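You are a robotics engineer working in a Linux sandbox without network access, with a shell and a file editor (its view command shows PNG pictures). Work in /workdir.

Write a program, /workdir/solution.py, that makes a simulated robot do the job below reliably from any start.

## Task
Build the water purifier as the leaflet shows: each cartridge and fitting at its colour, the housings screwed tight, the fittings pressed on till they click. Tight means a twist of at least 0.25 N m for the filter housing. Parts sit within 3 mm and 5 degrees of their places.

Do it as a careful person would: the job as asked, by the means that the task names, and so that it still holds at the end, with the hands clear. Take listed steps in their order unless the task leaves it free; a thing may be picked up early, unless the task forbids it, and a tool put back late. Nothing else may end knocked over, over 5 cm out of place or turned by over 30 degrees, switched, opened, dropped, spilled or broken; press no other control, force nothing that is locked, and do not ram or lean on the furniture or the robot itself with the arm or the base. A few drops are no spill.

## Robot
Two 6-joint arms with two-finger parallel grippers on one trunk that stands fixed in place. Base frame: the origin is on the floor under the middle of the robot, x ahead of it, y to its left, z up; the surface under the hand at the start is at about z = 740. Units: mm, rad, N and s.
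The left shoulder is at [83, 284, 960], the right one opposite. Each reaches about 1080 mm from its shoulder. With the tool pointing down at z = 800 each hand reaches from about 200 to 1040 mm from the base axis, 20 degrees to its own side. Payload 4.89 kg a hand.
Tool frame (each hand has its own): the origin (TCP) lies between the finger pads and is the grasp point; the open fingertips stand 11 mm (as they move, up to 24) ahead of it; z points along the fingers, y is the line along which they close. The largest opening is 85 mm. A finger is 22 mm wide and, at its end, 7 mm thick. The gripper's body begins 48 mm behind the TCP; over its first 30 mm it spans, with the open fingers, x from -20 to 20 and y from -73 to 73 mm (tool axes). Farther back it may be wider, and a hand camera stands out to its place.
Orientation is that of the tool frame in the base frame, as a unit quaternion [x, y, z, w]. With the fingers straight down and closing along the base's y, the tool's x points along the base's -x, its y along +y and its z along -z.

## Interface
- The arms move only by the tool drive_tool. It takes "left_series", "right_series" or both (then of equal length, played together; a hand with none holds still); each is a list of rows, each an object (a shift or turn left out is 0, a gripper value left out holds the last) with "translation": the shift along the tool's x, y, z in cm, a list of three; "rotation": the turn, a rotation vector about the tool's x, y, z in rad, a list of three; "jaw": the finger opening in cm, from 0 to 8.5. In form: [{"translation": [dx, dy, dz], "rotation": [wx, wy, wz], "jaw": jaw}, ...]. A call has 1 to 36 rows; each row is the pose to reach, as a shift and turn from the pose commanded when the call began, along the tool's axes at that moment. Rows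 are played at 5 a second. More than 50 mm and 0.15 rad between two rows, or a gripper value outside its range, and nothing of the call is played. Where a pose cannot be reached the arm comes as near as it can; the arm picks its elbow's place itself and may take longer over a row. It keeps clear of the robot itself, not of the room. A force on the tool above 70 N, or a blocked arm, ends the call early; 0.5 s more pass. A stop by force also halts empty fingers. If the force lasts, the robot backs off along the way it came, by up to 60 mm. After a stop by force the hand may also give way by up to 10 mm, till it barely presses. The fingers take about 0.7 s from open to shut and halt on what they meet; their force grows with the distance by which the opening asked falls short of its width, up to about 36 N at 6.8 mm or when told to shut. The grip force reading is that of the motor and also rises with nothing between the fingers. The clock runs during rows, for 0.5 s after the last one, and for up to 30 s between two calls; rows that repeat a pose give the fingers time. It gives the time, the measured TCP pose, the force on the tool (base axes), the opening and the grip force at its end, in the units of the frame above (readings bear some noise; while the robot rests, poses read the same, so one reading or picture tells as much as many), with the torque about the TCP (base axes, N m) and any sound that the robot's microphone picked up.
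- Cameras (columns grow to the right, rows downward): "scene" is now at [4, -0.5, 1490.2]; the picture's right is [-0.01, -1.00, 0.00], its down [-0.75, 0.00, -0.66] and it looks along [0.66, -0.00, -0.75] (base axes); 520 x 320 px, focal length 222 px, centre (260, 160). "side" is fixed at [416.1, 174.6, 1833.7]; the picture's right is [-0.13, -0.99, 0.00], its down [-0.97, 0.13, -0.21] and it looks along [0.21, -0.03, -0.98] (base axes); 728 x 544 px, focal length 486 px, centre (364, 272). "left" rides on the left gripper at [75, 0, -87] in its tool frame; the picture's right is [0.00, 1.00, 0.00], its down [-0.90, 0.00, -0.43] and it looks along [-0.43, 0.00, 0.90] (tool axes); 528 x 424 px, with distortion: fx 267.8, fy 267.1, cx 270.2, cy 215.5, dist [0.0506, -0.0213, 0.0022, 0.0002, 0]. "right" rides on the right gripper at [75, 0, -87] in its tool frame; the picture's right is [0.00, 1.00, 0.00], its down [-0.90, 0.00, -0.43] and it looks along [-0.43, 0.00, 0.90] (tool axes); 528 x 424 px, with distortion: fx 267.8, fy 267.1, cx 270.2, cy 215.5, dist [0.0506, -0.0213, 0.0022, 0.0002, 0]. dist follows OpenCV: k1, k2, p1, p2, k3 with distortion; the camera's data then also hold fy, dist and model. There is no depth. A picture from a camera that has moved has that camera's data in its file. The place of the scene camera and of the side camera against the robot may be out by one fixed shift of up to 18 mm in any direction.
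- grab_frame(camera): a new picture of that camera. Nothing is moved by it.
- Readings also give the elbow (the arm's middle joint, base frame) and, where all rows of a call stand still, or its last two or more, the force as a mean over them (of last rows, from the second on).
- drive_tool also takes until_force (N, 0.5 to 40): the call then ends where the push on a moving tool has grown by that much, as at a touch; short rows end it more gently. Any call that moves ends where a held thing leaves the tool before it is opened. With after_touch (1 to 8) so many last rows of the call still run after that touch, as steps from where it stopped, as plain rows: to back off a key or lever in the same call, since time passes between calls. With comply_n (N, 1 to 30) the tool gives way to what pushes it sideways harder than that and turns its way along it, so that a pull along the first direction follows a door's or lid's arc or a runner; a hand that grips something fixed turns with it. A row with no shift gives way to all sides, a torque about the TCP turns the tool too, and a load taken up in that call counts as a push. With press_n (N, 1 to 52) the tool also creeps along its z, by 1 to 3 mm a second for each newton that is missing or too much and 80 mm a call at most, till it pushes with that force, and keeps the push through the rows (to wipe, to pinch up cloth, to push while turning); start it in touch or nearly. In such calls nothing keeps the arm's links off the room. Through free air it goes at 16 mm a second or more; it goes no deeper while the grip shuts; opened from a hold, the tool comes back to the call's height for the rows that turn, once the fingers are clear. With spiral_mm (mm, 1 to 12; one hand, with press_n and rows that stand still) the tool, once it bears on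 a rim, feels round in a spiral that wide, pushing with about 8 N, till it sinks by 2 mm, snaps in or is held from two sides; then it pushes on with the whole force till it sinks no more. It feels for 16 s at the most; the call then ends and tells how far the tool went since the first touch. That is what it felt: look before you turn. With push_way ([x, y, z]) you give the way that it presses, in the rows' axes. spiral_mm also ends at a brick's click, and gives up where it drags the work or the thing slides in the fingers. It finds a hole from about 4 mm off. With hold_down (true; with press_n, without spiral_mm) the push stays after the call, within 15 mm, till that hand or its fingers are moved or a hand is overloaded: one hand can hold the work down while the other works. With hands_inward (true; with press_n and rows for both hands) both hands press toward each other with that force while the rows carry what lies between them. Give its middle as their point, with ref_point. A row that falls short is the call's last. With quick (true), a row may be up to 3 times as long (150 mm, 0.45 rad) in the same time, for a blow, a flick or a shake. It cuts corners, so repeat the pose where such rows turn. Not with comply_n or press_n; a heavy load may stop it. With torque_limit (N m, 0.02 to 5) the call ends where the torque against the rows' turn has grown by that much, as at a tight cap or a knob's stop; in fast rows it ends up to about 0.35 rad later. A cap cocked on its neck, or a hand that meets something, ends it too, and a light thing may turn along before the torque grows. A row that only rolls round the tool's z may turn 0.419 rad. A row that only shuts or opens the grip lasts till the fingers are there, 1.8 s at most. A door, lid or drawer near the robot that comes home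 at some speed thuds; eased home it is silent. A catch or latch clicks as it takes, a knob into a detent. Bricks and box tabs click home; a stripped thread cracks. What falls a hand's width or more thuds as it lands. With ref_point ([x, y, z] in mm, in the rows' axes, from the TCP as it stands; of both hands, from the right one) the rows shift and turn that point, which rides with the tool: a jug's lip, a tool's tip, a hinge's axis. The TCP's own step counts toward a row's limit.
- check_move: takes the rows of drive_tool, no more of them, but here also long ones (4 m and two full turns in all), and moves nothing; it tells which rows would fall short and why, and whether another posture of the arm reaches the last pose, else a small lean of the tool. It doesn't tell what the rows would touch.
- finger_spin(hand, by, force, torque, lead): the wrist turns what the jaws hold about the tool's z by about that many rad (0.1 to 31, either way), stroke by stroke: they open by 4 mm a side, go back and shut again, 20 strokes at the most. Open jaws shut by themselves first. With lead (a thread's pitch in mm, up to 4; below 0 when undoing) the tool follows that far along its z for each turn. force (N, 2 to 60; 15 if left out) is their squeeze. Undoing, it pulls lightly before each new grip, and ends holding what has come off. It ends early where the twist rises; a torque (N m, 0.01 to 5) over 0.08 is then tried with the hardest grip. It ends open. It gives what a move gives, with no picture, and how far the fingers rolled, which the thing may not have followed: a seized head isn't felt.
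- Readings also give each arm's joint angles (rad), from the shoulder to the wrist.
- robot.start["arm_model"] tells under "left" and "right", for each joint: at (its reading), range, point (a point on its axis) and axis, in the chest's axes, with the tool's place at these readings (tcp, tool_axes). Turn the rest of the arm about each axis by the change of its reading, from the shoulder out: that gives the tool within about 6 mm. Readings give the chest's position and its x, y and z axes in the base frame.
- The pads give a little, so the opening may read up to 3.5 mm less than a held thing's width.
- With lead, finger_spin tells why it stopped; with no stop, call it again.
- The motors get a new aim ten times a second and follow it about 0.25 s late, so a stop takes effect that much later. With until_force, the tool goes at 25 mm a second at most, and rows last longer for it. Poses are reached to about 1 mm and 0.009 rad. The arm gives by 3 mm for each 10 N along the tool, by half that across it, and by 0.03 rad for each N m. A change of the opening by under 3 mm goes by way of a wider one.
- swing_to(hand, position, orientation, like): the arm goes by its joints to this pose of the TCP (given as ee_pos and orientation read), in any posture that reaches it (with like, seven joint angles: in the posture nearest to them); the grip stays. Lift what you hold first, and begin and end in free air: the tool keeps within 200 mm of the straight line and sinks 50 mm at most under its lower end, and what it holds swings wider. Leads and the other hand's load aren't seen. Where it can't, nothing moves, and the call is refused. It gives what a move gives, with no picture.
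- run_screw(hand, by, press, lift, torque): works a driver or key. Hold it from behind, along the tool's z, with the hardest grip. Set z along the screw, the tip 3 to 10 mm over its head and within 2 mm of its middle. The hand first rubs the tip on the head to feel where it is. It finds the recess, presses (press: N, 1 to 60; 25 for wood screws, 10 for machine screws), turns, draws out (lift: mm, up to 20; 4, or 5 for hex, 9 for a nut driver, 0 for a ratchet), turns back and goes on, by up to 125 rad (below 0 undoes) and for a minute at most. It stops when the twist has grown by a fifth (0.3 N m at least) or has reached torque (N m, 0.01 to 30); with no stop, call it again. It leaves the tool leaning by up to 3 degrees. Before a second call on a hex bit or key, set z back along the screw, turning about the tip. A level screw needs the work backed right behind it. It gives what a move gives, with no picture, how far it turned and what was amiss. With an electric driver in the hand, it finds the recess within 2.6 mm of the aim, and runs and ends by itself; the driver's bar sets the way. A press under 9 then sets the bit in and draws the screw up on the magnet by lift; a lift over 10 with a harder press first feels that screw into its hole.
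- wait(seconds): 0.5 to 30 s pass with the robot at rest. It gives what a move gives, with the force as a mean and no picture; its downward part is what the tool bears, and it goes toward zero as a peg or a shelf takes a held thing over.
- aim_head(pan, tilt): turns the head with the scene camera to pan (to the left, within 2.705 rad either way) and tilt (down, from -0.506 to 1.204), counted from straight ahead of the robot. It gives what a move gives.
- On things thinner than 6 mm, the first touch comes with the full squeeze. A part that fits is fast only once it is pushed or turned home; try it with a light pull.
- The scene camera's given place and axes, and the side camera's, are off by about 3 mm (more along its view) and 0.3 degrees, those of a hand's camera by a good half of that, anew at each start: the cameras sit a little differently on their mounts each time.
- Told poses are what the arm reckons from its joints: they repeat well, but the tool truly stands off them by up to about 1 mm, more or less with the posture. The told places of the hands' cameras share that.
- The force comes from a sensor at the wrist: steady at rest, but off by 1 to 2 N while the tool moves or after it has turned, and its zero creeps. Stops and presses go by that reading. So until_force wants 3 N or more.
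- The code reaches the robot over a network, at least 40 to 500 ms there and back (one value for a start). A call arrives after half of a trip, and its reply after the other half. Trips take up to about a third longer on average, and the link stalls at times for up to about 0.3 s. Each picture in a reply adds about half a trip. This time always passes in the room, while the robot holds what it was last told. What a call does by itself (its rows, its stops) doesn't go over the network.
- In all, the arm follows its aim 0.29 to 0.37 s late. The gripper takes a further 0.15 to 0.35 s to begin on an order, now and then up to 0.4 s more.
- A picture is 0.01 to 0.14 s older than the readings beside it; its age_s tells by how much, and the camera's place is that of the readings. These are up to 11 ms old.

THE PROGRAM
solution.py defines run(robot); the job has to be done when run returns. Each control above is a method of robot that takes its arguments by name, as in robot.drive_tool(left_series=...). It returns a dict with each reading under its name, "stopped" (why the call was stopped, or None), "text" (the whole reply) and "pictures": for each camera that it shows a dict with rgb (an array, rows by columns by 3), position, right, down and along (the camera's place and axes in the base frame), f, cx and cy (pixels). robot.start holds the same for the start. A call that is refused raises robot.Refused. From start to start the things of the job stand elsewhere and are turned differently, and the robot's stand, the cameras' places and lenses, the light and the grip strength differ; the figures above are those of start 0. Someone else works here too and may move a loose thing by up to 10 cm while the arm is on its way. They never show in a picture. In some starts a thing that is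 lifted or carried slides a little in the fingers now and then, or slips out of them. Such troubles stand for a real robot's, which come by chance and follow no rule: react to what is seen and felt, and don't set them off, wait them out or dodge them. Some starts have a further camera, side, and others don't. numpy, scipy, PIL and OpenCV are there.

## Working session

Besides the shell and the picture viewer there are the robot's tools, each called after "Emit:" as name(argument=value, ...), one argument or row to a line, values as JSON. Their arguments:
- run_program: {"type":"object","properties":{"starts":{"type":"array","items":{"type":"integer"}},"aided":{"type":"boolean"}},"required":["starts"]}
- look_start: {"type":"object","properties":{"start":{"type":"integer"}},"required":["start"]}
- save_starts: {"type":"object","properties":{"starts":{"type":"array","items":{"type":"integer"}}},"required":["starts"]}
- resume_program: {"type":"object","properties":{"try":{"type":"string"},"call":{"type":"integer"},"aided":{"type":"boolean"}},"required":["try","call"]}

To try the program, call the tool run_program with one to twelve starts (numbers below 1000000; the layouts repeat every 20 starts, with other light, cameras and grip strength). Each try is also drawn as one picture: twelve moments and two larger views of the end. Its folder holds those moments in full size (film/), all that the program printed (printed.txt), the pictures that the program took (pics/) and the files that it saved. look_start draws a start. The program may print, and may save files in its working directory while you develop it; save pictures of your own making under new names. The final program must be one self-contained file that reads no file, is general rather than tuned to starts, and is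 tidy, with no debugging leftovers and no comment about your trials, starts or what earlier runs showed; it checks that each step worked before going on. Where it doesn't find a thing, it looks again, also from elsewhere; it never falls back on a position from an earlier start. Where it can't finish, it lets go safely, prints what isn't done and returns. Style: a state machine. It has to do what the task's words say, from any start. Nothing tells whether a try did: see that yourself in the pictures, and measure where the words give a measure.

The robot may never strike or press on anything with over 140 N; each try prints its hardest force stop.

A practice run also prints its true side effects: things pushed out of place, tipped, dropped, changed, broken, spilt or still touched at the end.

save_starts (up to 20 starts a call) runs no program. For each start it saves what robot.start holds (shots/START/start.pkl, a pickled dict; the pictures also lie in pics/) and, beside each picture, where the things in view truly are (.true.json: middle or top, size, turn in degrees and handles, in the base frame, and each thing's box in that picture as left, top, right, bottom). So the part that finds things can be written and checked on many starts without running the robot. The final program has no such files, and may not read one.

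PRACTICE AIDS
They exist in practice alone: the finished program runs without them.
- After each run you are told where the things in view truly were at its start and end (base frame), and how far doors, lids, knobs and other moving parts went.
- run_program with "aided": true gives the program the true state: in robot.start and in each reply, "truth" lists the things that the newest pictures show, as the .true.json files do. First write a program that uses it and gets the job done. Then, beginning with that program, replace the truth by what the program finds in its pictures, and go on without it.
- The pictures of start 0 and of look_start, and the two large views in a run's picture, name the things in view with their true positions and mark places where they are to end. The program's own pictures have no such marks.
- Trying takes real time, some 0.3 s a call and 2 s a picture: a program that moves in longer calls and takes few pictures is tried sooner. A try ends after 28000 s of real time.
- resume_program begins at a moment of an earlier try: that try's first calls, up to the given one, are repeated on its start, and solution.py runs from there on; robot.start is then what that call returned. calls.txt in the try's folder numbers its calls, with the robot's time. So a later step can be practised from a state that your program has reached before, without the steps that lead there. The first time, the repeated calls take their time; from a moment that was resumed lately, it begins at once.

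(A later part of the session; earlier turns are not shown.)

```bash
cd /workdir && cat src/30_view.py src/35_find.py
```

```text
# ------------------------------------------------------------------ pictures and fitting

def straightened(picture):
    """A picture's pixels without the lens's distortion, the mask of those that exist, and its lens."""
    lens = np.array([[picture["f"], 0, picture["cx"]], [0, picture.get("fy", picture["f"]), picture["cy"]], [0, 0, 1]])
    rgb = picture["rgb"].astype(np.float32)
    maps = cv2.initUndistortRectifyMap(lens, np.array(picture.get("dist", np.zeros(5))), None, lens,
                                       rgb.shape[1::-1], cv2.CV_32FC1)
    exists = cv2.remap(np.ones(rgb.shape[:2], np.uint8), *maps, cv2.INTER_NEAREST)
    return cv2.remap(rgb, *maps, cv2.INTER_CUBIC, borderMode=cv2.BORDER_REPLICATE), exists, lens


def grown(mask, by):
    return cv2.dilate(mask, np.ones((2 * by + 1, 2 * by + 1), np.uint8), borderValue=1)


class View:
    """A hand camera's picture.  Once balanced, its colours are such that the table is about (1, 1, 1)."""

    def __init__(self, picture, tool, opening, mount):
        rgb, exists, self.lens = straightened(picture)
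        self.rgb = cv2.GaussianBlur(rgb, (0, 0), 0.7)
        self.tool = tool
        self.remount(mount)
        fingers = self.cover([apply(tool, piece) for piece in finger_pieces(opening)])
        self.free = 1 - grown(fingers | (1 - exists), 3)
        self.hue = self.saturation = self.light = None

    def remount(self, mount):
        pose = self.tool @ mount
        self.eye, self.matrix = pose[:3, 3], self.lens @ inverse(pose)[:3]

    def taken_from(self, tool):
        """The view as it would be from another pose, which holds true of what rides with the hand."""
        view = copy.copy(self)
        view.eye, view.matrix = apply(tool @ inverse(self.tool), self.eye), self.matrix @ self.tool @ inverse(tool)
        view.tool = tool
        return view

    def balance(self, white):
        self.rgb /= white.astype(np.float32)
        logs = np.log(self.rgb.clip(0) + 0.04)
        reds, blues = logs[..., 0] - logs[..., 1], logs[..., 2] - logs[..., 1]
        self.hue, self.saturation = np.degrees(np.arctan2(blues, reds)), np.hypot(reds, blues)
        self.light = self.rgb.mean(-1)

    def project(self, points):
        q = apply(self.matrix, points)
        return q[..., :2] / np.maximum(q[..., 2:], 1)

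    def sample(self, image, pixels):
        flat = pixels.reshape(-1, 2).astype(np.float32)
        grid = np.resize(flat, (len(flat) // 1024 + 1, 1024, 2))
        values = cv2.remap(image, grid, None, cv2.INTER_LINEAR)
        return values.reshape(-1, *image.shape[2:])[:len(flat)].reshape(pixels.shape[:-1] + image.shape[2:])

    def shows(self, points):
        return self.sample(self.free, self.project(points)) > 0

    def cover(self, pieces):
        mask = np.zeros(self.rgb.shape[:2], np.uint8)
        for piece in pieces:
            corners = np.round(np.clip(self.project(piece), -3000, 3000) * 8).astype(np.int32)
            cv2.fillConvexPoly(mask, cv2.convexHull(corners), 1, shift=3)
        return mask

    def normals(self, rows):
        """The pixels of edge rows and their outward normals in the picture."""
        pixels = self.project(rows[:, :3])
        along = self.project(rows[:, :3] + 0.2 * rows[:, 3:6]) - pixels
        normals = unit(np.stack([along[:, 1], -along[:, 0]], 1))
        out = self.project(rows[:, :3] + 0.2 * rows[:, 6:9]) - pixels
        return pixels, normals * np.where((normals * out).sum(1) < 0, -1, 1)[:, None]


def table_white(views, table):
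    """The commonest colour on the table top, which is the table's own grey."""
    points = np.mgrid[500:1100:10, -650:650:10, table:table + 1].reshape(3, -1).T
    pixels = np.vstack([view.sample(view.rgb, view.project(points))[view.shows(points)] for view in views])
    chroma = np.log(pixels.clip(1))
    chroma -= chroma.mean(1, keepdims=True)
    mode = np.median(chroma, 0)
    for share in (50, 40, 30, 30):
        apart = np.linalg.norm(chroma - mode, axis=1)
        alike = apart <= np.percentile(apart, share)
        mode = np.median(chroma[alike], 0)
    return np.exp(mode) * np.median(pixels[alike])


@dataclass
class Match:
    """A body's edge points beside the edges that a view shows for them."""
    view: View
    points: np.ndarray
    normals: np.ndarray
    found: np.ndarray
    weights: np.ndarray

    def errors(self, pose):
        return ((self.view.project(apply(pose, self.points)) - self.found) * self.normals).sum(1)


def contrast(step, tints):
    """How well colour steps from inside to outside suit their tints."""
    grey = step.mean(-1, keepdims=True)
    untinted = np.sqrt(grey[..., 0] ** 2 + 2 * ((step - grey) ** 2).sum(-1))
    return np.where(tints.any(-1), (step * tints).sum(-1), untinted)


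def hidden_by(things, points, eye):
    sight = points + np.arange(2, 260, 6)[:, None, None] * unit(eye - points)
    hidden = np.zeros(len(points), bool)
    for thing in things:
        hidden |= thing.distance(sight, 2).min(0) < 1
    return hidden


def match_edges(view, body, pose, reach, others=(), masked=True):
    rows = body.edges(apply(inverse(pose), view.eye))
    if masked:
        points = apply(pose, rows[:, :3])
        rows = rows[view.shows(points) & ~hidden_by(others, points, view.eye)]
    pixels, normals = view.normals(moved_edges(pose, rows))
    offsets = np.arange(-reach - 1.5, reach + 1.6, 0.5)
    line = pixels[:, None] + offsets[:, None] * normals[:, None]
    aside = normals[:, None, ::-1] * (1, -1)
    colours = view.sample(view.rgb, np.array([line - aside, line, line + aside])).mean(0)
    response = contrast(colours[:, :-4] - colours[:, 4:], rows[:, None, 9:])
    offsets, middle = offsets[3:-3], response[:, 1:-1]
    peaks = np.where((middle >= response[:, :-2]) & (middle >= response[:, 2:]), middle, 0)
    best = (peaks / (1 + (offsets / reach) ** 2)).argmax(1)
    index = np.arange(len(rows))
    before, top, after = (response[index, best + k] for k in range(3))
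    where = offsets[best] + np.clip(0.25 * (after - before) / np.maximum(2 * top - before - after, 1e-6), -0.5, 0.5)
    weights = np.clip((peaks[index, best] - 0.025) / 0.06, 0, 1)
    return Match(view, rows[:, :3], normals, pixels + where[:, None] * normals, weights)


def robust_step(errors_of, weights, spread, stiffness, strayed):
    """One Gauss-Newton solution that discounts outliers and is held near zero by a stiffness."""
    count = len(stiffness)
    errors = errors_of(np.zeros(count))
    slopes = np.stack([(errors_of(1e-3 * e) - errors) / 1e-3 for e in np.eye(count)], 1)
    step = np.zeros(count)
    for _ in range(6):
        weighted = slopes.T * weights / (1 + ((errors + slopes @ step) / spread) ** 2)
        step = -np.linalg.solve(weighted @ slopes + np.diag(stiffness), weighted @ errors + stiffness * strayed)
    return step


def freedom(shifts=(), turns=()):
    """The ways in which a fit may move a body: a step of 1 is 1 mm or 1 degree."""
    return np.array([[*v, 0, 0, 0] for v in shifts] + [[0, 0, 0, *deg(v)] for v in turns])


def fit(body, pose, views, ways, reaches=(6, 4, 2.5, 2), others=()):
    """Moves a body onto its edges in the views; gives the pose and the share of edges found there."""
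    pivot = apply(pose, body.middle)
    total = np.zeros(len(ways))

    def pose_at(amounts):
        move = amounts @ ways
        return shift(pivot + move[:3]) @ turn(move[3:]) @ shift(-pivot) @ pose

    for reach in reaches:
        matches = [match_edges(view, body, pose_at(total), reach, others) for view in views]
        weights = np.concatenate([m.weights for m in matches])
        if len(weights) < 12:
            return pose, 0.0

        def errors_of(step):
            return np.concatenate([m.errors(pose_at(total + step)) for m in matches])

        total = total + robust_step(errors_of, weights, reach / 4, np.full(len(ways), 0.02), total)
    return pose_at(total), float(np.mean(weights * np.exp(-0.5 * errors_of(0) ** 2)))


def calibrate(views, base):
    """Finds how a camera sits on its hand from views of the base and of the fingertips."""
    def arrange(amounts):
        mount = shift(amounts[:3]) @ CAMERA_MOUNT @ turn(deg(amounts[3:6]))
        for view in views:
            view.remount(mount)
        return mount, shift(amounts[6:9]) @ base @ turn(deg(amounts[9]) * Z)

    total = np.zeros(10)
    stiffness = np.array([0.3] * 3 + [30] * 3 + [0.001, 0.001, 10, 0.001])
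    for reach in (9, 6, 4, 2, 2):
        pose = arrange(total)[1]
        on_base = [match_edges(view, BASE.body, pose, reach) for view in views]
        on_pads = [match_edges(view, PADS, view.tool, reach, masked=False) for view in views]
        weights = np.concatenate([m.weights for m in on_base + on_pads])

        def errors_of(step):
            pose = arrange(total + step)[1]
            return np.concatenate([m.errors(pose) for m in on_base] + [m.errors(m.view.tool) for m in on_pads])

        total = total + robust_step(errors_of, weights, reach / 4, stiffness, total)
    return *arrange(total), float(np.mean(weights * np.exp(-0.5 * errors_of(0) ** 2)))



# ------------------------------------------------------------------ finding things

WORK_AREA = ((260, -850), (1150, 850))
PRESENT = 0.35


class Search:
    """Lays views over each other, level by level, on a grid over a stretch of the table."""

    def __init__(self, views, low, high, cell, known=()):
        self.views, self.low, self.cell = views, np.array(low, float), cell
        self.size = tuple(np.ceil((np.array(high) - low) / cell).astype(int))
        self.points = np.dstack([*(self.low[:, None, None] + cell * np.indices(self.size)), np.zeros(self.size)])
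        self.open = [view.free.astype(np.float32) for view in views]
        self.colours, self.levels = {}, {}
        for thing in known:
            self.leave_out(thing)

    def leave_out(self, thing):
        for view, unexplained in zip(self.views, self.open):
            unexplained[grown(view.cover(thing.pieces()), 2) > 0] = 0
        self.levels.clear()

    def level(self, colour, z):
        """For each cell at height z, how much the views agree that it has the colour."""
        z = 3 * round(z / 3)
        if colour not in self.colours:
            self.colours[colour] = [colour(view).astype(np.float32) for view in self.views]
        if (colour, z) not in self.levels:
            cells = np.array([[0, self.cell, self.low[0]], [self.cell, 0, self.low[1]], [0, 0, z], [0, 0, 1]])
            sums = sum(cv2.warpPerspective(cv2.merge([likeness * unexplained, unexplained]), view.matrix @ cells,
                                           self.size[::-1], flags=cv2.INTER_LINEAR | cv2.WARP_INVERSE_MAP)
                       for view, likeness, unexplained in zip(self.views, self.colours[colour], self.open))
            self.levels[colour, z] = sums[..., 0] / (sums[..., 1] + 0.3)
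        return self.levels[colour, z]

    def scores(self, kind, pose):
        """How well the kind's spots suit the views when the pose is shifted to each cell."""
        total = np.zeros(self.size, np.float32)
        for colour, points, weight in kind.spots:
            for point in apply(pose, points):
                steps = np.round(point[:2] / self.cell).astype(int)
                here, there = ([slice(max(0, k), max(0, n + min(0, k))) for k, n in zip(way * steps, self.size)]
                               for way in (-1, 1))
                total[tuple(here)] += np.float32(weight / len(points)) * self.level(colour, point[2])[tuple(there)]
        return total

    def guesses(self, kind, rest, count, allowed=True):
        """The best allowed cells and headings for a thing that rests in this way, with their scores."""
        spread = max(np.linalg.norm(apply(rest, points)[:, :2], axis=1).max() for _, points, _ in kind.spots)
        step = min(30, 100 * self.cell / spread) if has_heading(kind, rest) else 360
        poses = [turn(deg(angle) * Z) @ rest for angle in np.arange(-kind.sweep, kind.sweep, step)]
        best, which = np.full(self.size, -1, np.float32), np.zeros(self.size, int)
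        for k, pose in enumerate(poses):
            scores = self.scores(kind, pose)
            which[scores > best] = k
            best = np.maximum(best, scores)
        best *= allowed
        for _ in range(count):
            cell = np.unravel_index(best.argmax(), self.size)
            yield best[cell], shift(self.points[cell]) @ poses[which[cell]]
            cv2.circle(best, (int(cell[1]), int(cell[0])), int(max(spread, 20) / self.cell), -1, -1)


def has_heading(kind, pose):
    return not kind.round or bool(abs(pose[2, 2]) < 0.95)


def variants(kind, pose):
    """A guessed pose, and the turns of it that colour alone cannot tell from it."""
    step = 360
    if has_heading(kind, pose):
        step = 90 if kind.body.extent < 30 else 180 if kind is HOUSING else 360
    middle = apply(pose, kind.body.middle)
    return [shift(middle) @ turn(deg(angle) * Z) @ shift(-middle) @ pose for angle in range(0, 360, step)]


def measure(kind, pose, views, others, reaches=(5, 3, 2)):
    """Fits a resting thing to the nearest views that show it."""
    if kind in KIT:
        views = [view for view in views if view.shows(apply(pose, kind.body.points[::7])).mean() > 0.4]
        views = sorted(views, key=lambda view: np.linalg.norm(view.eye - pose[:3, 3]))[:4]
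    if not views:
        return pose, 0.0
    return fit(kind.body, pose, views, level_ways(kind, pose), reaches, others)


def level_ways(kind, pose):
    return freedom([X, Y], [Z] * has_heading(kind, pose))


def all_ways(kind, pose):
    return freedom([X, Y, Z], pose[:3, :3].T[:2 if kind.round else 3])


def refit(body, pose, views, likely, unlikely, others=()):
    """Fits a body close to where it is expected.  A wider fit counts only where it is clearly better."""
    best = fit(body, pose, views, likely, (4, 2.5, 2), others)
    for ways, margin in ((likely, 0.05), (unlikely, 0.15)):
        wider = fit(body, best[0], views, ways, (9, 6, 4, 2.5, 2), others) if len(ways) and best[1] < 1 - margin else best
        best = wider if wider[1] > best[1] + margin else best
    return best


def with_heading(kind, pose, views):
    """A standing gauge's heading shows only in its red needle, which rests at -135 degrees."""
    views = [view for view in views if view.shows(apply(pose, hoops(12, kind.body.height))).all()]
    if kind is not GAUGE or pose[2, 2] < 0.95 or not views:
        return pose
    view = min(views, key=lambda view: np.linalg.norm(view.eye - pose[:3, 3]))
    centred = fit(kind.body, pose, [view], freedom([X, Y]), (3, 2))[0]
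    dial = apply(centred, [hoops(radius, kind.body.height, count=360) for radius in range(4, 12)])
    redness = view.sample(view.rgb, view.project(dial)).mean(0) @ (1, -1, -1)
    needle = sum(np.roll(redness, k) for k in range(-6, 7)).argmax()
    return pose @ turn(deg(needle + 135) * Z)


class Assembly:
    """The base and all that is mounted on it, to be fitted as one body."""
    middle = BASE.body.middle

    def __init__(self, pose, things):
        self.things = [Thing(thing.kind, inverse(pose) @ thing.pose) for thing in things]

    def edges(self, eye):
        seen = []
        for thing in self.things:
            rows = moved_edges(thing.pose, thing.kind.body.edges(apply(inverse(thing.pose), eye)))
            seen.append(rows[~hidden_by([other for other in self.things[1:] if other is not thing], rows[:, :3], eye)])
        return np.vstack(seen)


def sits_at(kind, pose, seat):
    """A housing may stand farther off, since the fingers will centre it on its thread."""
    offset, lean = (8, 8) if kind is HOUSING else (3, 5)
    return apart(pose, seat) < offset and angle_between(pose[:3, 2], seat[:3, 2]) < deg(lean)


class Scene:
    """What stands where on the table."""

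    def __init__(self):
        self.level = 740.0
        self.table = None
        self.things = []

    def all(self, kind):
        return [thing for thing in self.things if thing.kind is kind]

    def loose(self, kind):
        return [thing for thing in self.all(kind) if not thing.mounted]

    def besides(self, *things):
        return [thing for thing in self.things if thing not in things]

    def margin(self, points):
        """How far points are inside the stretch of the table on which things stand."""
        local = apply(inverse(self.table), points)
        return np.minimum(local[..., 0], TABLE_HALF_WIDTH - 30 - abs(local[..., 1]))

    def from_wall(self, points):
        """A wall may stand just beyond the table's left end."""
        return TABLE_HALF_WIDTH + 30 - apply(inverse(self.table), points)[..., 1]

    def on_tray(self, points, inside):
        return np.any([(abs(apply(inverse(tray.pose), points)[..., :2]) < TRAY_HALF - inside).all(-1)
                       for tray in self.all(TRAY)], axis=0)

    def on_deck(self, points):
        return (abs(apply(inverse(self.base.pose), points)[..., :2]) < BASE.body.half[:2]).all(-1)

    def floor(self, points):
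        return self.level + np.maximum(TRAY_FLOOR * self.on_tray(points, 3), DECK * self.on_deck(points))

    def settled(self, kind, pose):
        """The pose, lowered or raised till the part rests on the table, on a tray or on the base."""
        floor = self.floor(apply(pose, kind.body.middle))
        return shift(0, 0, floor - apply(pose, kind.body.points)[:, 2].min()) @ pose

    def furniture(self, kind, search, others):
        """The pose of a large thing, or None."""
        fits = [measure(kind, pose, search.views, others, (8, 4, 2))
                for score, pose in search.guesses(kind, shift(0, 0, self.level), 2) if score > 0.3]
        pose, quality = max(fits, key=lambda entry: entry[1], default=(None, 0))
        return pose if quality > 0.3 else None

    def furnish(self, search):
        """Finds the table, the base, the leaflet and the trays; tells whether all were found."""
        self.things.clear()
        self.table = self.furniture(TABLE, search, ())
        for kind in (BASE, LEAFLET, TRAY, TRAY):
            pose = self.furniture(kind, search, self.things)
            if pose is not None:
                self.things.append(Thing(kind, pose))
                search.leave_out(self.things[-1])
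        return self.table is not None and len(self.things) == 4

    def stock(self, views):
        """Finds all loose parts afresh."""
        self.things = [thing for thing in self.things if thing.mounted or thing.kind not in KIT]
        search = Search(views, *WORK_AREA, 3, [thing for thing in self.things if thing.kind is not TRAY])
        for kind, count in KIT.items():
            for _ in range(count - len(self.all(kind))):
                self.discover(kind, search)

    def readings(self, kind, search, rests, allowed, raised=0.0):
        """The poses that a part may have by the search's views, each with its merit and its quality."""
        guesses = [(score, pose if raised else self.settled(kind, pose)) for rest in rests
                   for score, pose in search.guesses(kind, shift(0, 0, self.level + max(raised, 2)) @ rest,
                                                     8 if kind is SPOUT else 3, allowed)]
        enough = 0.6 * max([0.4] + [score for score, _ in guesses])
        for score, pose in guesses:
            for start in variants(kind, pose) if score >= enough else ():
                fitted, quality = measure(kind, start, search.views, self.things)
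                yield quality + 0.5 * score + 0.1 * (pose[2, 2] > 0.95), quality, fitted

    def enlist(self, kind, search, readings, enough=PRESENT):
        """Adds a part by the best of the readings, if that is good enough."""
        _, quality, pose = max(readings, key=lambda entry: entry[0], default=(0, 0, None))
        if quality < enough:
            return None
        self.things.append(Thing(kind, with_heading(kind, pose, search.views)))
        search.leave_out(self.things[-1])
        return self.things[-1]

    def discover(self, kind, search):
        """Looks for a part on the table and the trays.  Only there can a spout stand, or a ring lie on rails."""
        for tray in self.all(TRAY) if kind is SPOUT else ():
            search.leave_out(tray)
        standing, *tipped = kind.resting()
        on_table, on_tray = self.margin(search.points) > 0, self.on_tray(search.points, 25)
        found = list(self.readings(kind, search, [standing], on_tray if kind is SPOUT else on_table))
        if kind is RING:
            found += self.readings(kind, search, [standing], on_tray, RAIL_TOP)
        if kind.body.extent < 30 or all(quality < 0.5 for _, quality, _ in found):
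            found += self.readings(kind, search, tipped, on_table)
        return self.enlist(kind, search, found)

    def confirm(self, thing, views):
        """Measures a loose part anew; tells whether it is still there in the last of the views."""
        kind, others = thing.kind, self.besides(thing)
        unlikely = all_ways(kind, thing.pose) if len(views) > 1 else ()
        pose, quality = refit(kind.body, thing.pose, views, level_ways(kind, thing.pose), unlikely, others)
        there = min(quality, fit(kind.body, pose, views[-1:], level_ways(kind, pose), (2,), others)[1]) > PRESENT
        if there:
            thing.pose = with_heading(kind, pose, views)
        return there

    def seek(self, kind, views, around, reach):
        known = [thing for thing in self.things if thing.kind is not TRAY]
        return self.discover(kind, Search(views, around[:2] - reach, around[:2] + reach, 3, known))

    def seek_on_deck(self, kind, views):
        around = self.base.middle[:2]
        search = Search(views, around - 150, around + 150, 3, [thing for thing in self.things if thing.kind in KIT])
        readings = self.readings(kind, search, kind.resting(), self.on_deck(search.points), DECK)
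        return self.enlist(kind, search, readings, enough=0.55)

    def in_plain_sight(self, thing, view, share):
        points = apply(thing.pose, thing.kind.body.points[::5])
        return (view.shows(points) & ~hidden_by(self.besides(thing), points, view.eye)).mean() > share

    def review(self, view, target):
        """Follows up the loose parts near the target that the view shows plainly."""
        for thing in self.besides(target):
            near = thing.kind in KIT and not thing.mounted and apart(thing.pose, target.pose) < 220
            plain = near and self.in_plain_sight(thing, view, 0.85)
            if plain and measure(thing.kind, thing.pose, [view], self.besides(thing))[1] < 0.25:
                self.things.remove(thing)
                if not self.seek(thing.kind, [view], thing.middle, 130):
                    self.things.append(thing)

    @property
    def base(self):
        return self.all(BASE)[0]

    @property
    def built(self):
        return [self.base] + [thing for thing in self.things if thing.mounted]

    def move_base(self, pose):
        move = pose @ inverse(self.base.pose)
        for thing in self.built:
            thing.pose = move @ thing.pose

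    def confirm_base(self, views):
        """Measures the base anew, with all that is mounted on it; tells whether it is still there."""
        pose = self.base.pose
        pose, quality = refit(Assembly(pose, self.built), pose, views, level_ways(BASE, pose), (), self.besides(*self.built))
        if quality > PRESENT:
            self.move_base(pose)
        return quality > PRESENT

    def seek_base(self, views):
        around = self.base.middle[:2]
        pose = self.furniture(BASE, Search(views, around - 320, around + 320, 5), ())
        if pose is not None:
            self.move_base(pose)
        return pose is not None

    def confirm_seat(self, thing, seat, views):
        """Tells whether the views show the part at the seat, and if so takes its measured pose."""
        kind = thing.kind
        pose, quality = refit(kind.body, seat, views, level_ways(kind, seat), all_ways(kind, seat), self.besides(thing))
        sits = quality > PRESENT and sits_at(kind, pose, seat)
        if sits:
            thing.pose = pose
        return sits
```

```bash
cd /workdir && cat src/40_hand.py src/50_plan.py
```

```text
# ------------------------------------------------------------------ moving a hand

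HOMES = {"left": (380, 330, 1250), "right": (380, -500, 1250)}
MOST_ROWS = 36
STEP, TWIST, FAST_ROLL = 46.0, 0.14, 0.38


class Trouble(Exception):
    """Something did not go as planned."""


class Hand:
    """One arm with its gripper and its camera."""

    def __init__(self, robot, name):
        self.robot, self.name, self.reply = robot, name, robot.start
        self.arm = Arm(np.add(robot.start["chest position"], robot.start["arm_model"][name]["point"][0]))
        self.home = placed(FINGERS_DOWN, HOMES[name])
        self.mount, self.white = CAMERA_MOUNT, None

    def reading(self, key):
        return np.array(self.reply[f"{self.name}_{key}"])

    @property
    def tool(self):
        return placed(turn(Rotation.from_quat(self.reading("orientation")).as_rotvec()), self.reading("ee_pos"))

    @property
    def opening(self):
        return float(self.reading("width").clip(0, WIDEST))

    @property
    def roll(self):
        return float(self.arm.roll(self.tool))

    @property
    def torque(self):
        return float(self.reading("wrist_torque")[2])

    @property
    def parked(self):
        return apart(self.tool, self.home) < 10

    def distance_when_parked(self, points):
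        """The distance of points from upright posts that hold the parked hand, its shoulder and the trunk."""
        feet = np.array([self.home[:3, 3] + (-30, 0, 90), self.arm.root * (1, 0.83, 0), (-20, 0, 0)])
        offsets = np.minimum(points[..., None, :] - feet, (np.inf, np.inf, 0))
        return (np.sqrt(np.einsum("...i,...i", offsets, offsets)) - (130, 168, 130)).min(-1)

    def heard_click(self):
        return any(sound in str(self.reply.get("heard")) for sound in ("snap", "click"))

    def look(self):
        picture = self.robot.grab_frame(camera=self.name)["pictures"][self.name]
        view = View(picture, self.tool, self.opening, self.mount)
        if self.white is not None:
            view.balance(self.white)
        return view

    def rows(self, tools):
        moves = inverse(self.tool) @ np.array(tools)
        return [{"translation": (move[:3, 3] / 10).tolist(), "rotation": rotvec_of(move).tolist()} for move in moves]

    def play(self, rows, **options):
        """Plays the rows of one call; tells whether it was stopped."""
        self.reply = self.robot.drive_tool(**{f"{self.name}_series": rows}, **options)
        return bool(self.reply["stopped"])

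    def follow(self, tools, **options):
        """Goes through any number of poses, turning by under half a turn a call; tells whether it was stopped."""
        while tools:
            rows = self.rows(tools[:MOST_ROWS])
            rows = list(itertools.takewhile(lambda row: np.linalg.norm(row["rotation"]) < 2.95, rows))
            if self.play(rows, **options):
                return True
            tools = tools[len(rows):] if apart(self.tool, tools[len(rows) - 1]) < 10 else []
        return False

    def travel(self, corners, step=STEP):
        """Goes from corner to corner through free air, pausing for a row at each."""
        for way in (corners, corners[-1:]):
            lines = [self.arm.line(start, end, step, TWIST) + [end] for start, end in zip([self.tool, *way], way)]
            if self.follow(sum(lines, [])):
                raise Trouble(self.reply["stopped"])
            if apart(self.tool, way[-1]) < 4 and np.linalg.norm(rotvec_of(inverse(self.tool) @ way[-1])) < 0.05:
                return
        raise Trouble("the arm fell short of its aim")

    def feel(self, start, end, force):
        """Goes slowly from the start to the end, or till it touches; tells whether it touched."""
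        tools = self.arm.line(start, end, max(2.5, apart(start, end) / 30), TWIST)
        return self.follow(self.arm.line(self.tool, start, 4, TWIST / 2) + tools, until_force=force)

    def spiral(self):
        """Feels round for the way straight down."""
        self.play([{"translation": [0, 0, 0]}] * 6, press_n=10, spiral_mm=4, push_way=(-self.tool[2, :3]).tolist())

    def grip(self, opening):
        if abs(opening - self.opening) > 2:
            self.play([{"jaw": float(np.clip(opening, 0, WIDEST)) / 10}])

    def twist(self, hold, angle, step=FAST_ROLL, lead=0.0, **options):
        """Turns the tool round the axis of a part, along a thread of the given lead; tells whether it was stopped."""
        axis = -hold.pose[2, :3]
        step = min(step, FAST_ROLL if axis[2] > 0.999 else TWIST)
        rows = [{"translation": (hold.turning(a, lead)[:3, 3] / 10).tolist(), "rotation": (a * axis).tolist()}
                for a in np.linspace(0, angle, int(abs(angle) / step) + 2)[1:MOST_ROWS + 1]]
        return abs(angle) > 0.02 and self.play(rows, **options)


def travel_together(hands, goals):
    """Brings both hands straight to poses with the fingers down."""
    lines = [hand.arm.line(hand.tool, goal, STEP, TWIST) for hand, goal in zip(hands, goals)]
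    count = max(map(len, lines)) + 1
    series = {f"{hand.name}_series": hand.rows(line + line[-1:] * (count - len(line)))
              for hand, line in zip(hands, lines)}
    reply = hands[0].robot.drive_tool(**series)
    for hand in hands:
        hand.reply = reply


# ------------------------------------------------------------------ planning

ROOMY = 12.0
TIGHT = 2.0
LIFT = 35.0
PLAY = 12.0


@dataclass(eq=False)
class Hold:
    """A way to hold a part: the tool's pose in the part's frame, and how far it backs off to be clear."""
    width: float
    pose: np.ndarray
    back: float
    cost: float
    family: int

    @property
    def opening(self):
        return self.width + PLAY

    def backed(self, tool, share=1.0):
        return tool @ shift(0, 0, -share * self.back)

    def turning(self, angle, lead=0.0):
        """The tool's move, in its own frame, that screws the part down by an angle."""
        return inverse(self.pose) @ shift(0, 0, -lead * angle / (2 * np.pi)) @ turn(-angle * Z) @ self.pose


@functools.lru_cache(None)
def holds_of(kind):
    """All holds in which the hand clears the part itself.  Those of one family suit the same seat."""
    holds = []
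    tilts = {way * tilt for way in (-1, 1) for tilt in (0, 10, 20, 30, 45, 60, 90, 120, 135, 150, 180)}
    for family, (grip, tilt) in enumerate(itertools.product(kind.grips, sorted(tilts))):
        tip = tip_ahead(grip.width)
        for angle in grip.headings:
            pose = (shift(grip.point) @ turn(deg(angle) * Z) @ turn(deg(tilt) * Y) @ FINGERS_DOWN
                    @ shift(0, 0, grip.beyond - tip))
            back = tip - apply(inverse(pose), kind.body.points)[:, 2].min() + 22
            hold = Hold(grip.width, pose, back, grip.cost, 360 * family + angle * kind.keyed)
            balls = carried(np.array([hold.backed(pose, share) for share in np.linspace(0, 1, 8)]),
                            hand_balls(hold.opening))
            if (kind.body.distance(balls[..., :3]) - balls[..., 3]).min() > 4:
                holds.append(hold)
    return holds


@dataclass
class Plan:
    """A hand takes a thing by a hold and brings it to a goal, which is its seat or a free spot."""
    cost: float
    hand: "Hand"
    thing: Thing
    hold: Hold
    goal: np.ndarray
    mounts: bool = True

    @property
    def grasp(self):
        return self.thing.pose @ self.hold.pose


def cheapest(plans):
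    return min((plan for plan in plans if plan and np.isfinite(plan.cost)), key=lambda plan: plan.cost, default=None)


class Planner:
    """Chooses holds, spots and ways that keep a hand clear of the scene and of the other hand.
    It shuns the tool poses at which something went wrong, the more so for the hand to which it happened."""

    def __init__(self, scene, hands):
        self.scene, self.hands = scene, hands
        self.shunned = []

    def room(self, hand, tools, of_hand, skip, enough):
        """How far the hand stays from everything at each pose, counted up to `enough`."""
        balls = hand.arm.balls(tools, of_hand)
        points, radii = balls[..., :3], balls[..., 3]
        low, high = points.reshape(-1, 3).min(0), points.reshape(-1, 3).max(0)
        gaps = np.minimum(radii + enough, self.scene.from_wall(points))
        for thing in self.scene.besides(skip):
            if np.linalg.norm(thing.middle - thing.middle.clip(low, high)) < thing.kind.body.extent + 60 + enough:
                level = points[..., 2] - radii - enough < thing.top
                gaps[level] = thing.distance(points[level], gaps[level])
        for other in self.hands:
            if other is not hand:
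                gaps = np.minimum(gaps, other.distance_when_parked(points))
        grounded = points[..., 2] - 1.15 * radii - self.scene.level < TRAY_FLOOR
        grounded[grounded] = (points[..., 2] - 1.15 * radii)[grounded] < self.scene.floor(points[grounded])
        return np.where(grounded, 0, gaps - radii).min(-1)

    def costs(self, thing, pose, rise):
        """What it costs each hand, by each hold, to take or leave the thing at a pose and to raise it there."""
        holds = holds_of(thing.kind)
        tools = pose @ np.array([hold.pose for hold in holds])
        lean = np.degrees(np.arccos(np.clip(-tools[:, 2, 2], -1, 1)))
        moves = [-share * np.array([[hold.back] for hold in holds]) * tools[:, :3, 2] for share in (0, 0.3, 0.6, 1)]
        sweeps = np.repeat(tools[:, None], 6, 1)
        sweeps[..., :3, 3] += np.stack(np.broadcast_arrays(*moves, rise / 2 * Z, rise * Z), 1)
        costs = np.array([hand.arm.strain(sweeps).max(1) for hand in self.hands])
        costs += lean / 12 + 2 * ramp(lean, 45, 62) + [hold.cost for hold in holds]
        for hand, other in self.shunned:
            near = np.linalg.norm(tools[:, :3, 3] - other[:3, 3], axis=1) < 25
            costs += 3 * near * ramp((tools[:, :3, :3] * other[:3, :3]).sum((1, 2)), 2.5, 3)
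            costs[self.hands.index(hand)] += 2 * near
        costs[:, (lean > 62) | (abs(tools[:, 2, 1]) > 0.25)] = np.inf
        openings = np.array([hold.opening for hold in holds])
        for (k, hand), opening in itertools.product(enumerate(self.hands), set(openings)):
            fair = np.isfinite(costs[k]) & (openings == opening)
            if fair.any():
                room = self.room(hand, sweeps[fair], hand_balls(opening), thing, ROOMY).min(1)
                costs[k, fair] += np.where(room > TIGHT, 4 * ramp(room, ROOMY, TIGHT) ** 2, np.inf)
        return costs

    def pairing(self, thing, taking, goal, leaving):
        """The best plan by the costs of taking the thing and of leaving it at the goal."""
        holds = holds_of(thing.kind)
        poses, families = np.array([hold.pose for hold in holds]), np.array([hold.family for hold in holds])
        alike = np.eye(len(holds)) if has_heading(thing.kind, goal) else families[:, None] == families
        first, second = np.nonzero(alike)
        plans = []
        for k, hand in enumerate(self.hands):
            now, then, last = (hand.arm.roll(tools) for tools in (hand.tool, thing.pose @ poses, goal @ poses))
            costs = taking[k, first] + leaving[k, second] + 0.3 * hand.parked
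            costs += 0.15 * (abs(then[first] - now) + abs(last[second] - then[first]))
            hold, seated = holds[first[costs.argmin()]], holds[second[costs.argmin()]]
            plans.append(Plan(costs.min(), hand, thing, hold, goal @ seated.pose @ inverse(hold.pose)))
        return cheapest(plans)

    def free_spots(self, thing, near, count=5):
        """Places on the bare table with room round them, the handiest first."""
        points = np.mgrid[400:900:12, -500:500:12, self.scene.level:self.scene.level + 1].reshape(3, -1).T
        room = np.minimum(self.scene.margin(points) - 15, 90) * ~self.scene.on_tray(points, 0)
        for other in self.scene.besides(thing):
            room = other.distance(points + 10 * Z, room)
        costs = np.linalg.norm(points - near, axis=1) - 4 * room
        costs[room < thing.kind.body.half[:2].max() + 12] = np.inf
        while count and np.isfinite(costs.min()):
            spot, count = points[costs.argmin()], count - 1
            costs[np.linalg.norm(points - spot, axis=1) < 90] = np.inf
            yield spot

    def stopovers(self, thing, taking, spots, rests):
        """Plans that leave the thing at one of the spots, resting in one of the given ways."""
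        for spot, rest in itertools.product(spots, rests):
            for angle in range(0, 360, 45 if thing.kind.keyed or has_heading(thing.kind, rest) else 360):
                goal = shift(spot[:2], self.scene.level) @ turn(deg(angle) * Z) @ rest
                points = apply(goal, thing.kind.body.points)
                if min(other.distance(points, 10).min() for other in self.scene.besides(thing)) > 8:
                    plan = self.pairing(thing, taking, goal, self.costs(thing, goal, LIFT))
                    if plan:
                        yield replace(plan, cost=plan.cost + 4, mounts=False)

    def mounting(self, things, seat, hover):
        """The best next move that brings one of the things to the seat, or nearer to it."""
        leaving = self.costs(things[0], seat, hover)
        takings = {thing: self.costs(thing, thing.pose, LIFT) for thing in things}
        standing, *tipped = things[0].kind.resting()
        lying = [rest for rest in tipped if rest[2, 2] > -0.5]

        def direct(thing, taking):
            heading_unknown = thing.kind.keyed and thing.kind.round and not thing.upright
            return None if heading_unknown else self.pairing(thing, taking, seat, leaving)

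        def stood_up(thing, taking):
            return cheapest([direct(thing, taking), *self.stopovers(thing, taking, [thing.middle], [standing])])

        def detours(rests, sequel):
            for thing in (thing for thing in things if np.isfinite(takings[thing].min())):
                spots, pose = self.free_spots(thing, (thing.middle + seat[:3, 3]) / 2), thing.pose
                for plan in self.stopovers(thing, takings[thing], spots, rests):
                    thing.pose = plan.goal
                    onward = sequel(thing, self.costs(thing, plan.goal, LIFT))
                    thing.pose = pose
                    yield onward and replace(plan, cost=plan.cost + onward.cost)

        best = cheapest(direct(thing, takings[thing]) for thing in things)
        for dear, rests, sequel in ((9, [standing], direct), (22, lying, stood_up)):
            if not best or best.cost > dear:
                best = cheapest([best, *detours(rests, sequel)])
        return best or self.clearing(things)

    def clearing(self, things):
        """A plan that takes away the nearest loose part that stands in the way of one of the things."""
        def gap(other):
            return min(other.distance(thing.middle[None], 100)[0] for thing in things if thing is not other)

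        neighbours = [other for other in self.scene.besides(*things) if other.kind in KIT and not other.mounted]
        for other in sorted((other for other in neighbours if gap(other) < 90), key=gap):
            taking, spots = self.costs(other, other.pose, LIFT), self.free_spots(other, other.middle)
            plan = cheapest(self.stopovers(other, taking, spots, [np.eye(4)] * (other.kind is not SPOUT)))
            if plan:
                return plan
        return None

    def viewpoint(self, plan):
        """A clear pose above the grasp, and beside it if there is room, for a second angle on the part."""
        before = plan.hold.backed(plan.grasp)
        tools = np.array([plan.hand.arm.within_reach(shift(0, 0, rise) @ before @ shift(0, side, 0))
                          for rise in (max(self.scene.level + 180 - before[2, 3], 40), 0) for side in (45, -45, 0)])
        return tools[self.room(plan.hand, tools, hand_balls(plan.hold.opening), None, 25).round().argmax()]

    def spin(self, hand, tool, hold, thing):
        """The longest range of the last joint through which the hand can turn round the thing."""
        rolls = np.linspace(-2.9, 2.9, 59)
        tools = np.array([tool @ hold.turning(angle) for angle in hand.arm.roll(tool) - rolls])
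        room = self.room(hand, tools, hand_balls(hold.opening), thing, ROOMY)
        clear = np.isfinite(hand.arm.strain(tools) + hand.arm.strain(hold.backed(tools))) & (room > TIGHT)
        runs = [[roll for roll, _ in run] for free, run in itertools.groupby(zip(rolls, clear), lambda e: e[1]) if free]
        longest = max(runs, key=len, default=[0])
        return longest[0], longest[-1]

    def screwing(self, thing, seat):
        """A plan that takes a seated housing at the start of the longest stroke; a far one with a leaning hand."""
        steep = {hold.family: hold for hold in holds_of(thing.kind) if hold.pose[2, 2] < -0.9}
        plans = []
        for hand, hold in itertools.product(self.hands, steep.values()):
            low, high = self.spin(hand, seat @ hold.pose, hold, thing)
            start = seat @ hold.pose @ hold.turning(hand.arm.roll(seat @ hold.pose) - high)
            cost = hand.arm.strain(hold.backed(start)) + 0.5 * hand.parked + 100 * (1 + hold.pose[2, 2]) + low - high
            plans.append(Plan(cost if high - low > 0.6 else np.inf, hand, thing, hold, start @ inverse(hold.pose)))
        return cheapest(plans)

    def route(self, hand, goal, of_hand, skip, slope=0.0):
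        """The corners of the shortest clear way to the goal: straight, or up, across and down again.
        Where it cannot rise or sink on the spot, it does so over a share of the way, the slope."""
        start, best, least = hand.tool, None, np.inf
        inward = slope * (goal - start)[:2, 3]
        for level in np.arange(min(start[2, 3], goal[2, 3]), 1280, 30):
            raised = [hand.arm.within_reach(shift(way * inward, level - end[2, 3]) @ end)
                      for end, way in ((start, 1), (goal, -1)) if level > end[2, 3] + 5]
            corners = [start, *raised, goal]
            tools = np.array(sum((hand.arm.line(a, b, 10, 0.07) for a, b in zip(corners, corners[1:])), [start]))
            if len(tools) > least:
                break
            room = self.room(hand, tools, of_hand, skip, 25)
            passable = room[-1] > -2 and room.min() > min(TIGHT, room[0] - 1, room[-1] - 1)
            cost = len(tools) + (((25 - room) / 5) ** 2).sum() + 30 * np.isinf(hand.arm.strain(tools[2:-1])).sum()
            if passable and cost < least:
                best, least = corners[1:], cost
        return best if best or slope > 0.3 else self.route(hand, goal, of_hand, skip, slope + 0.2)
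```

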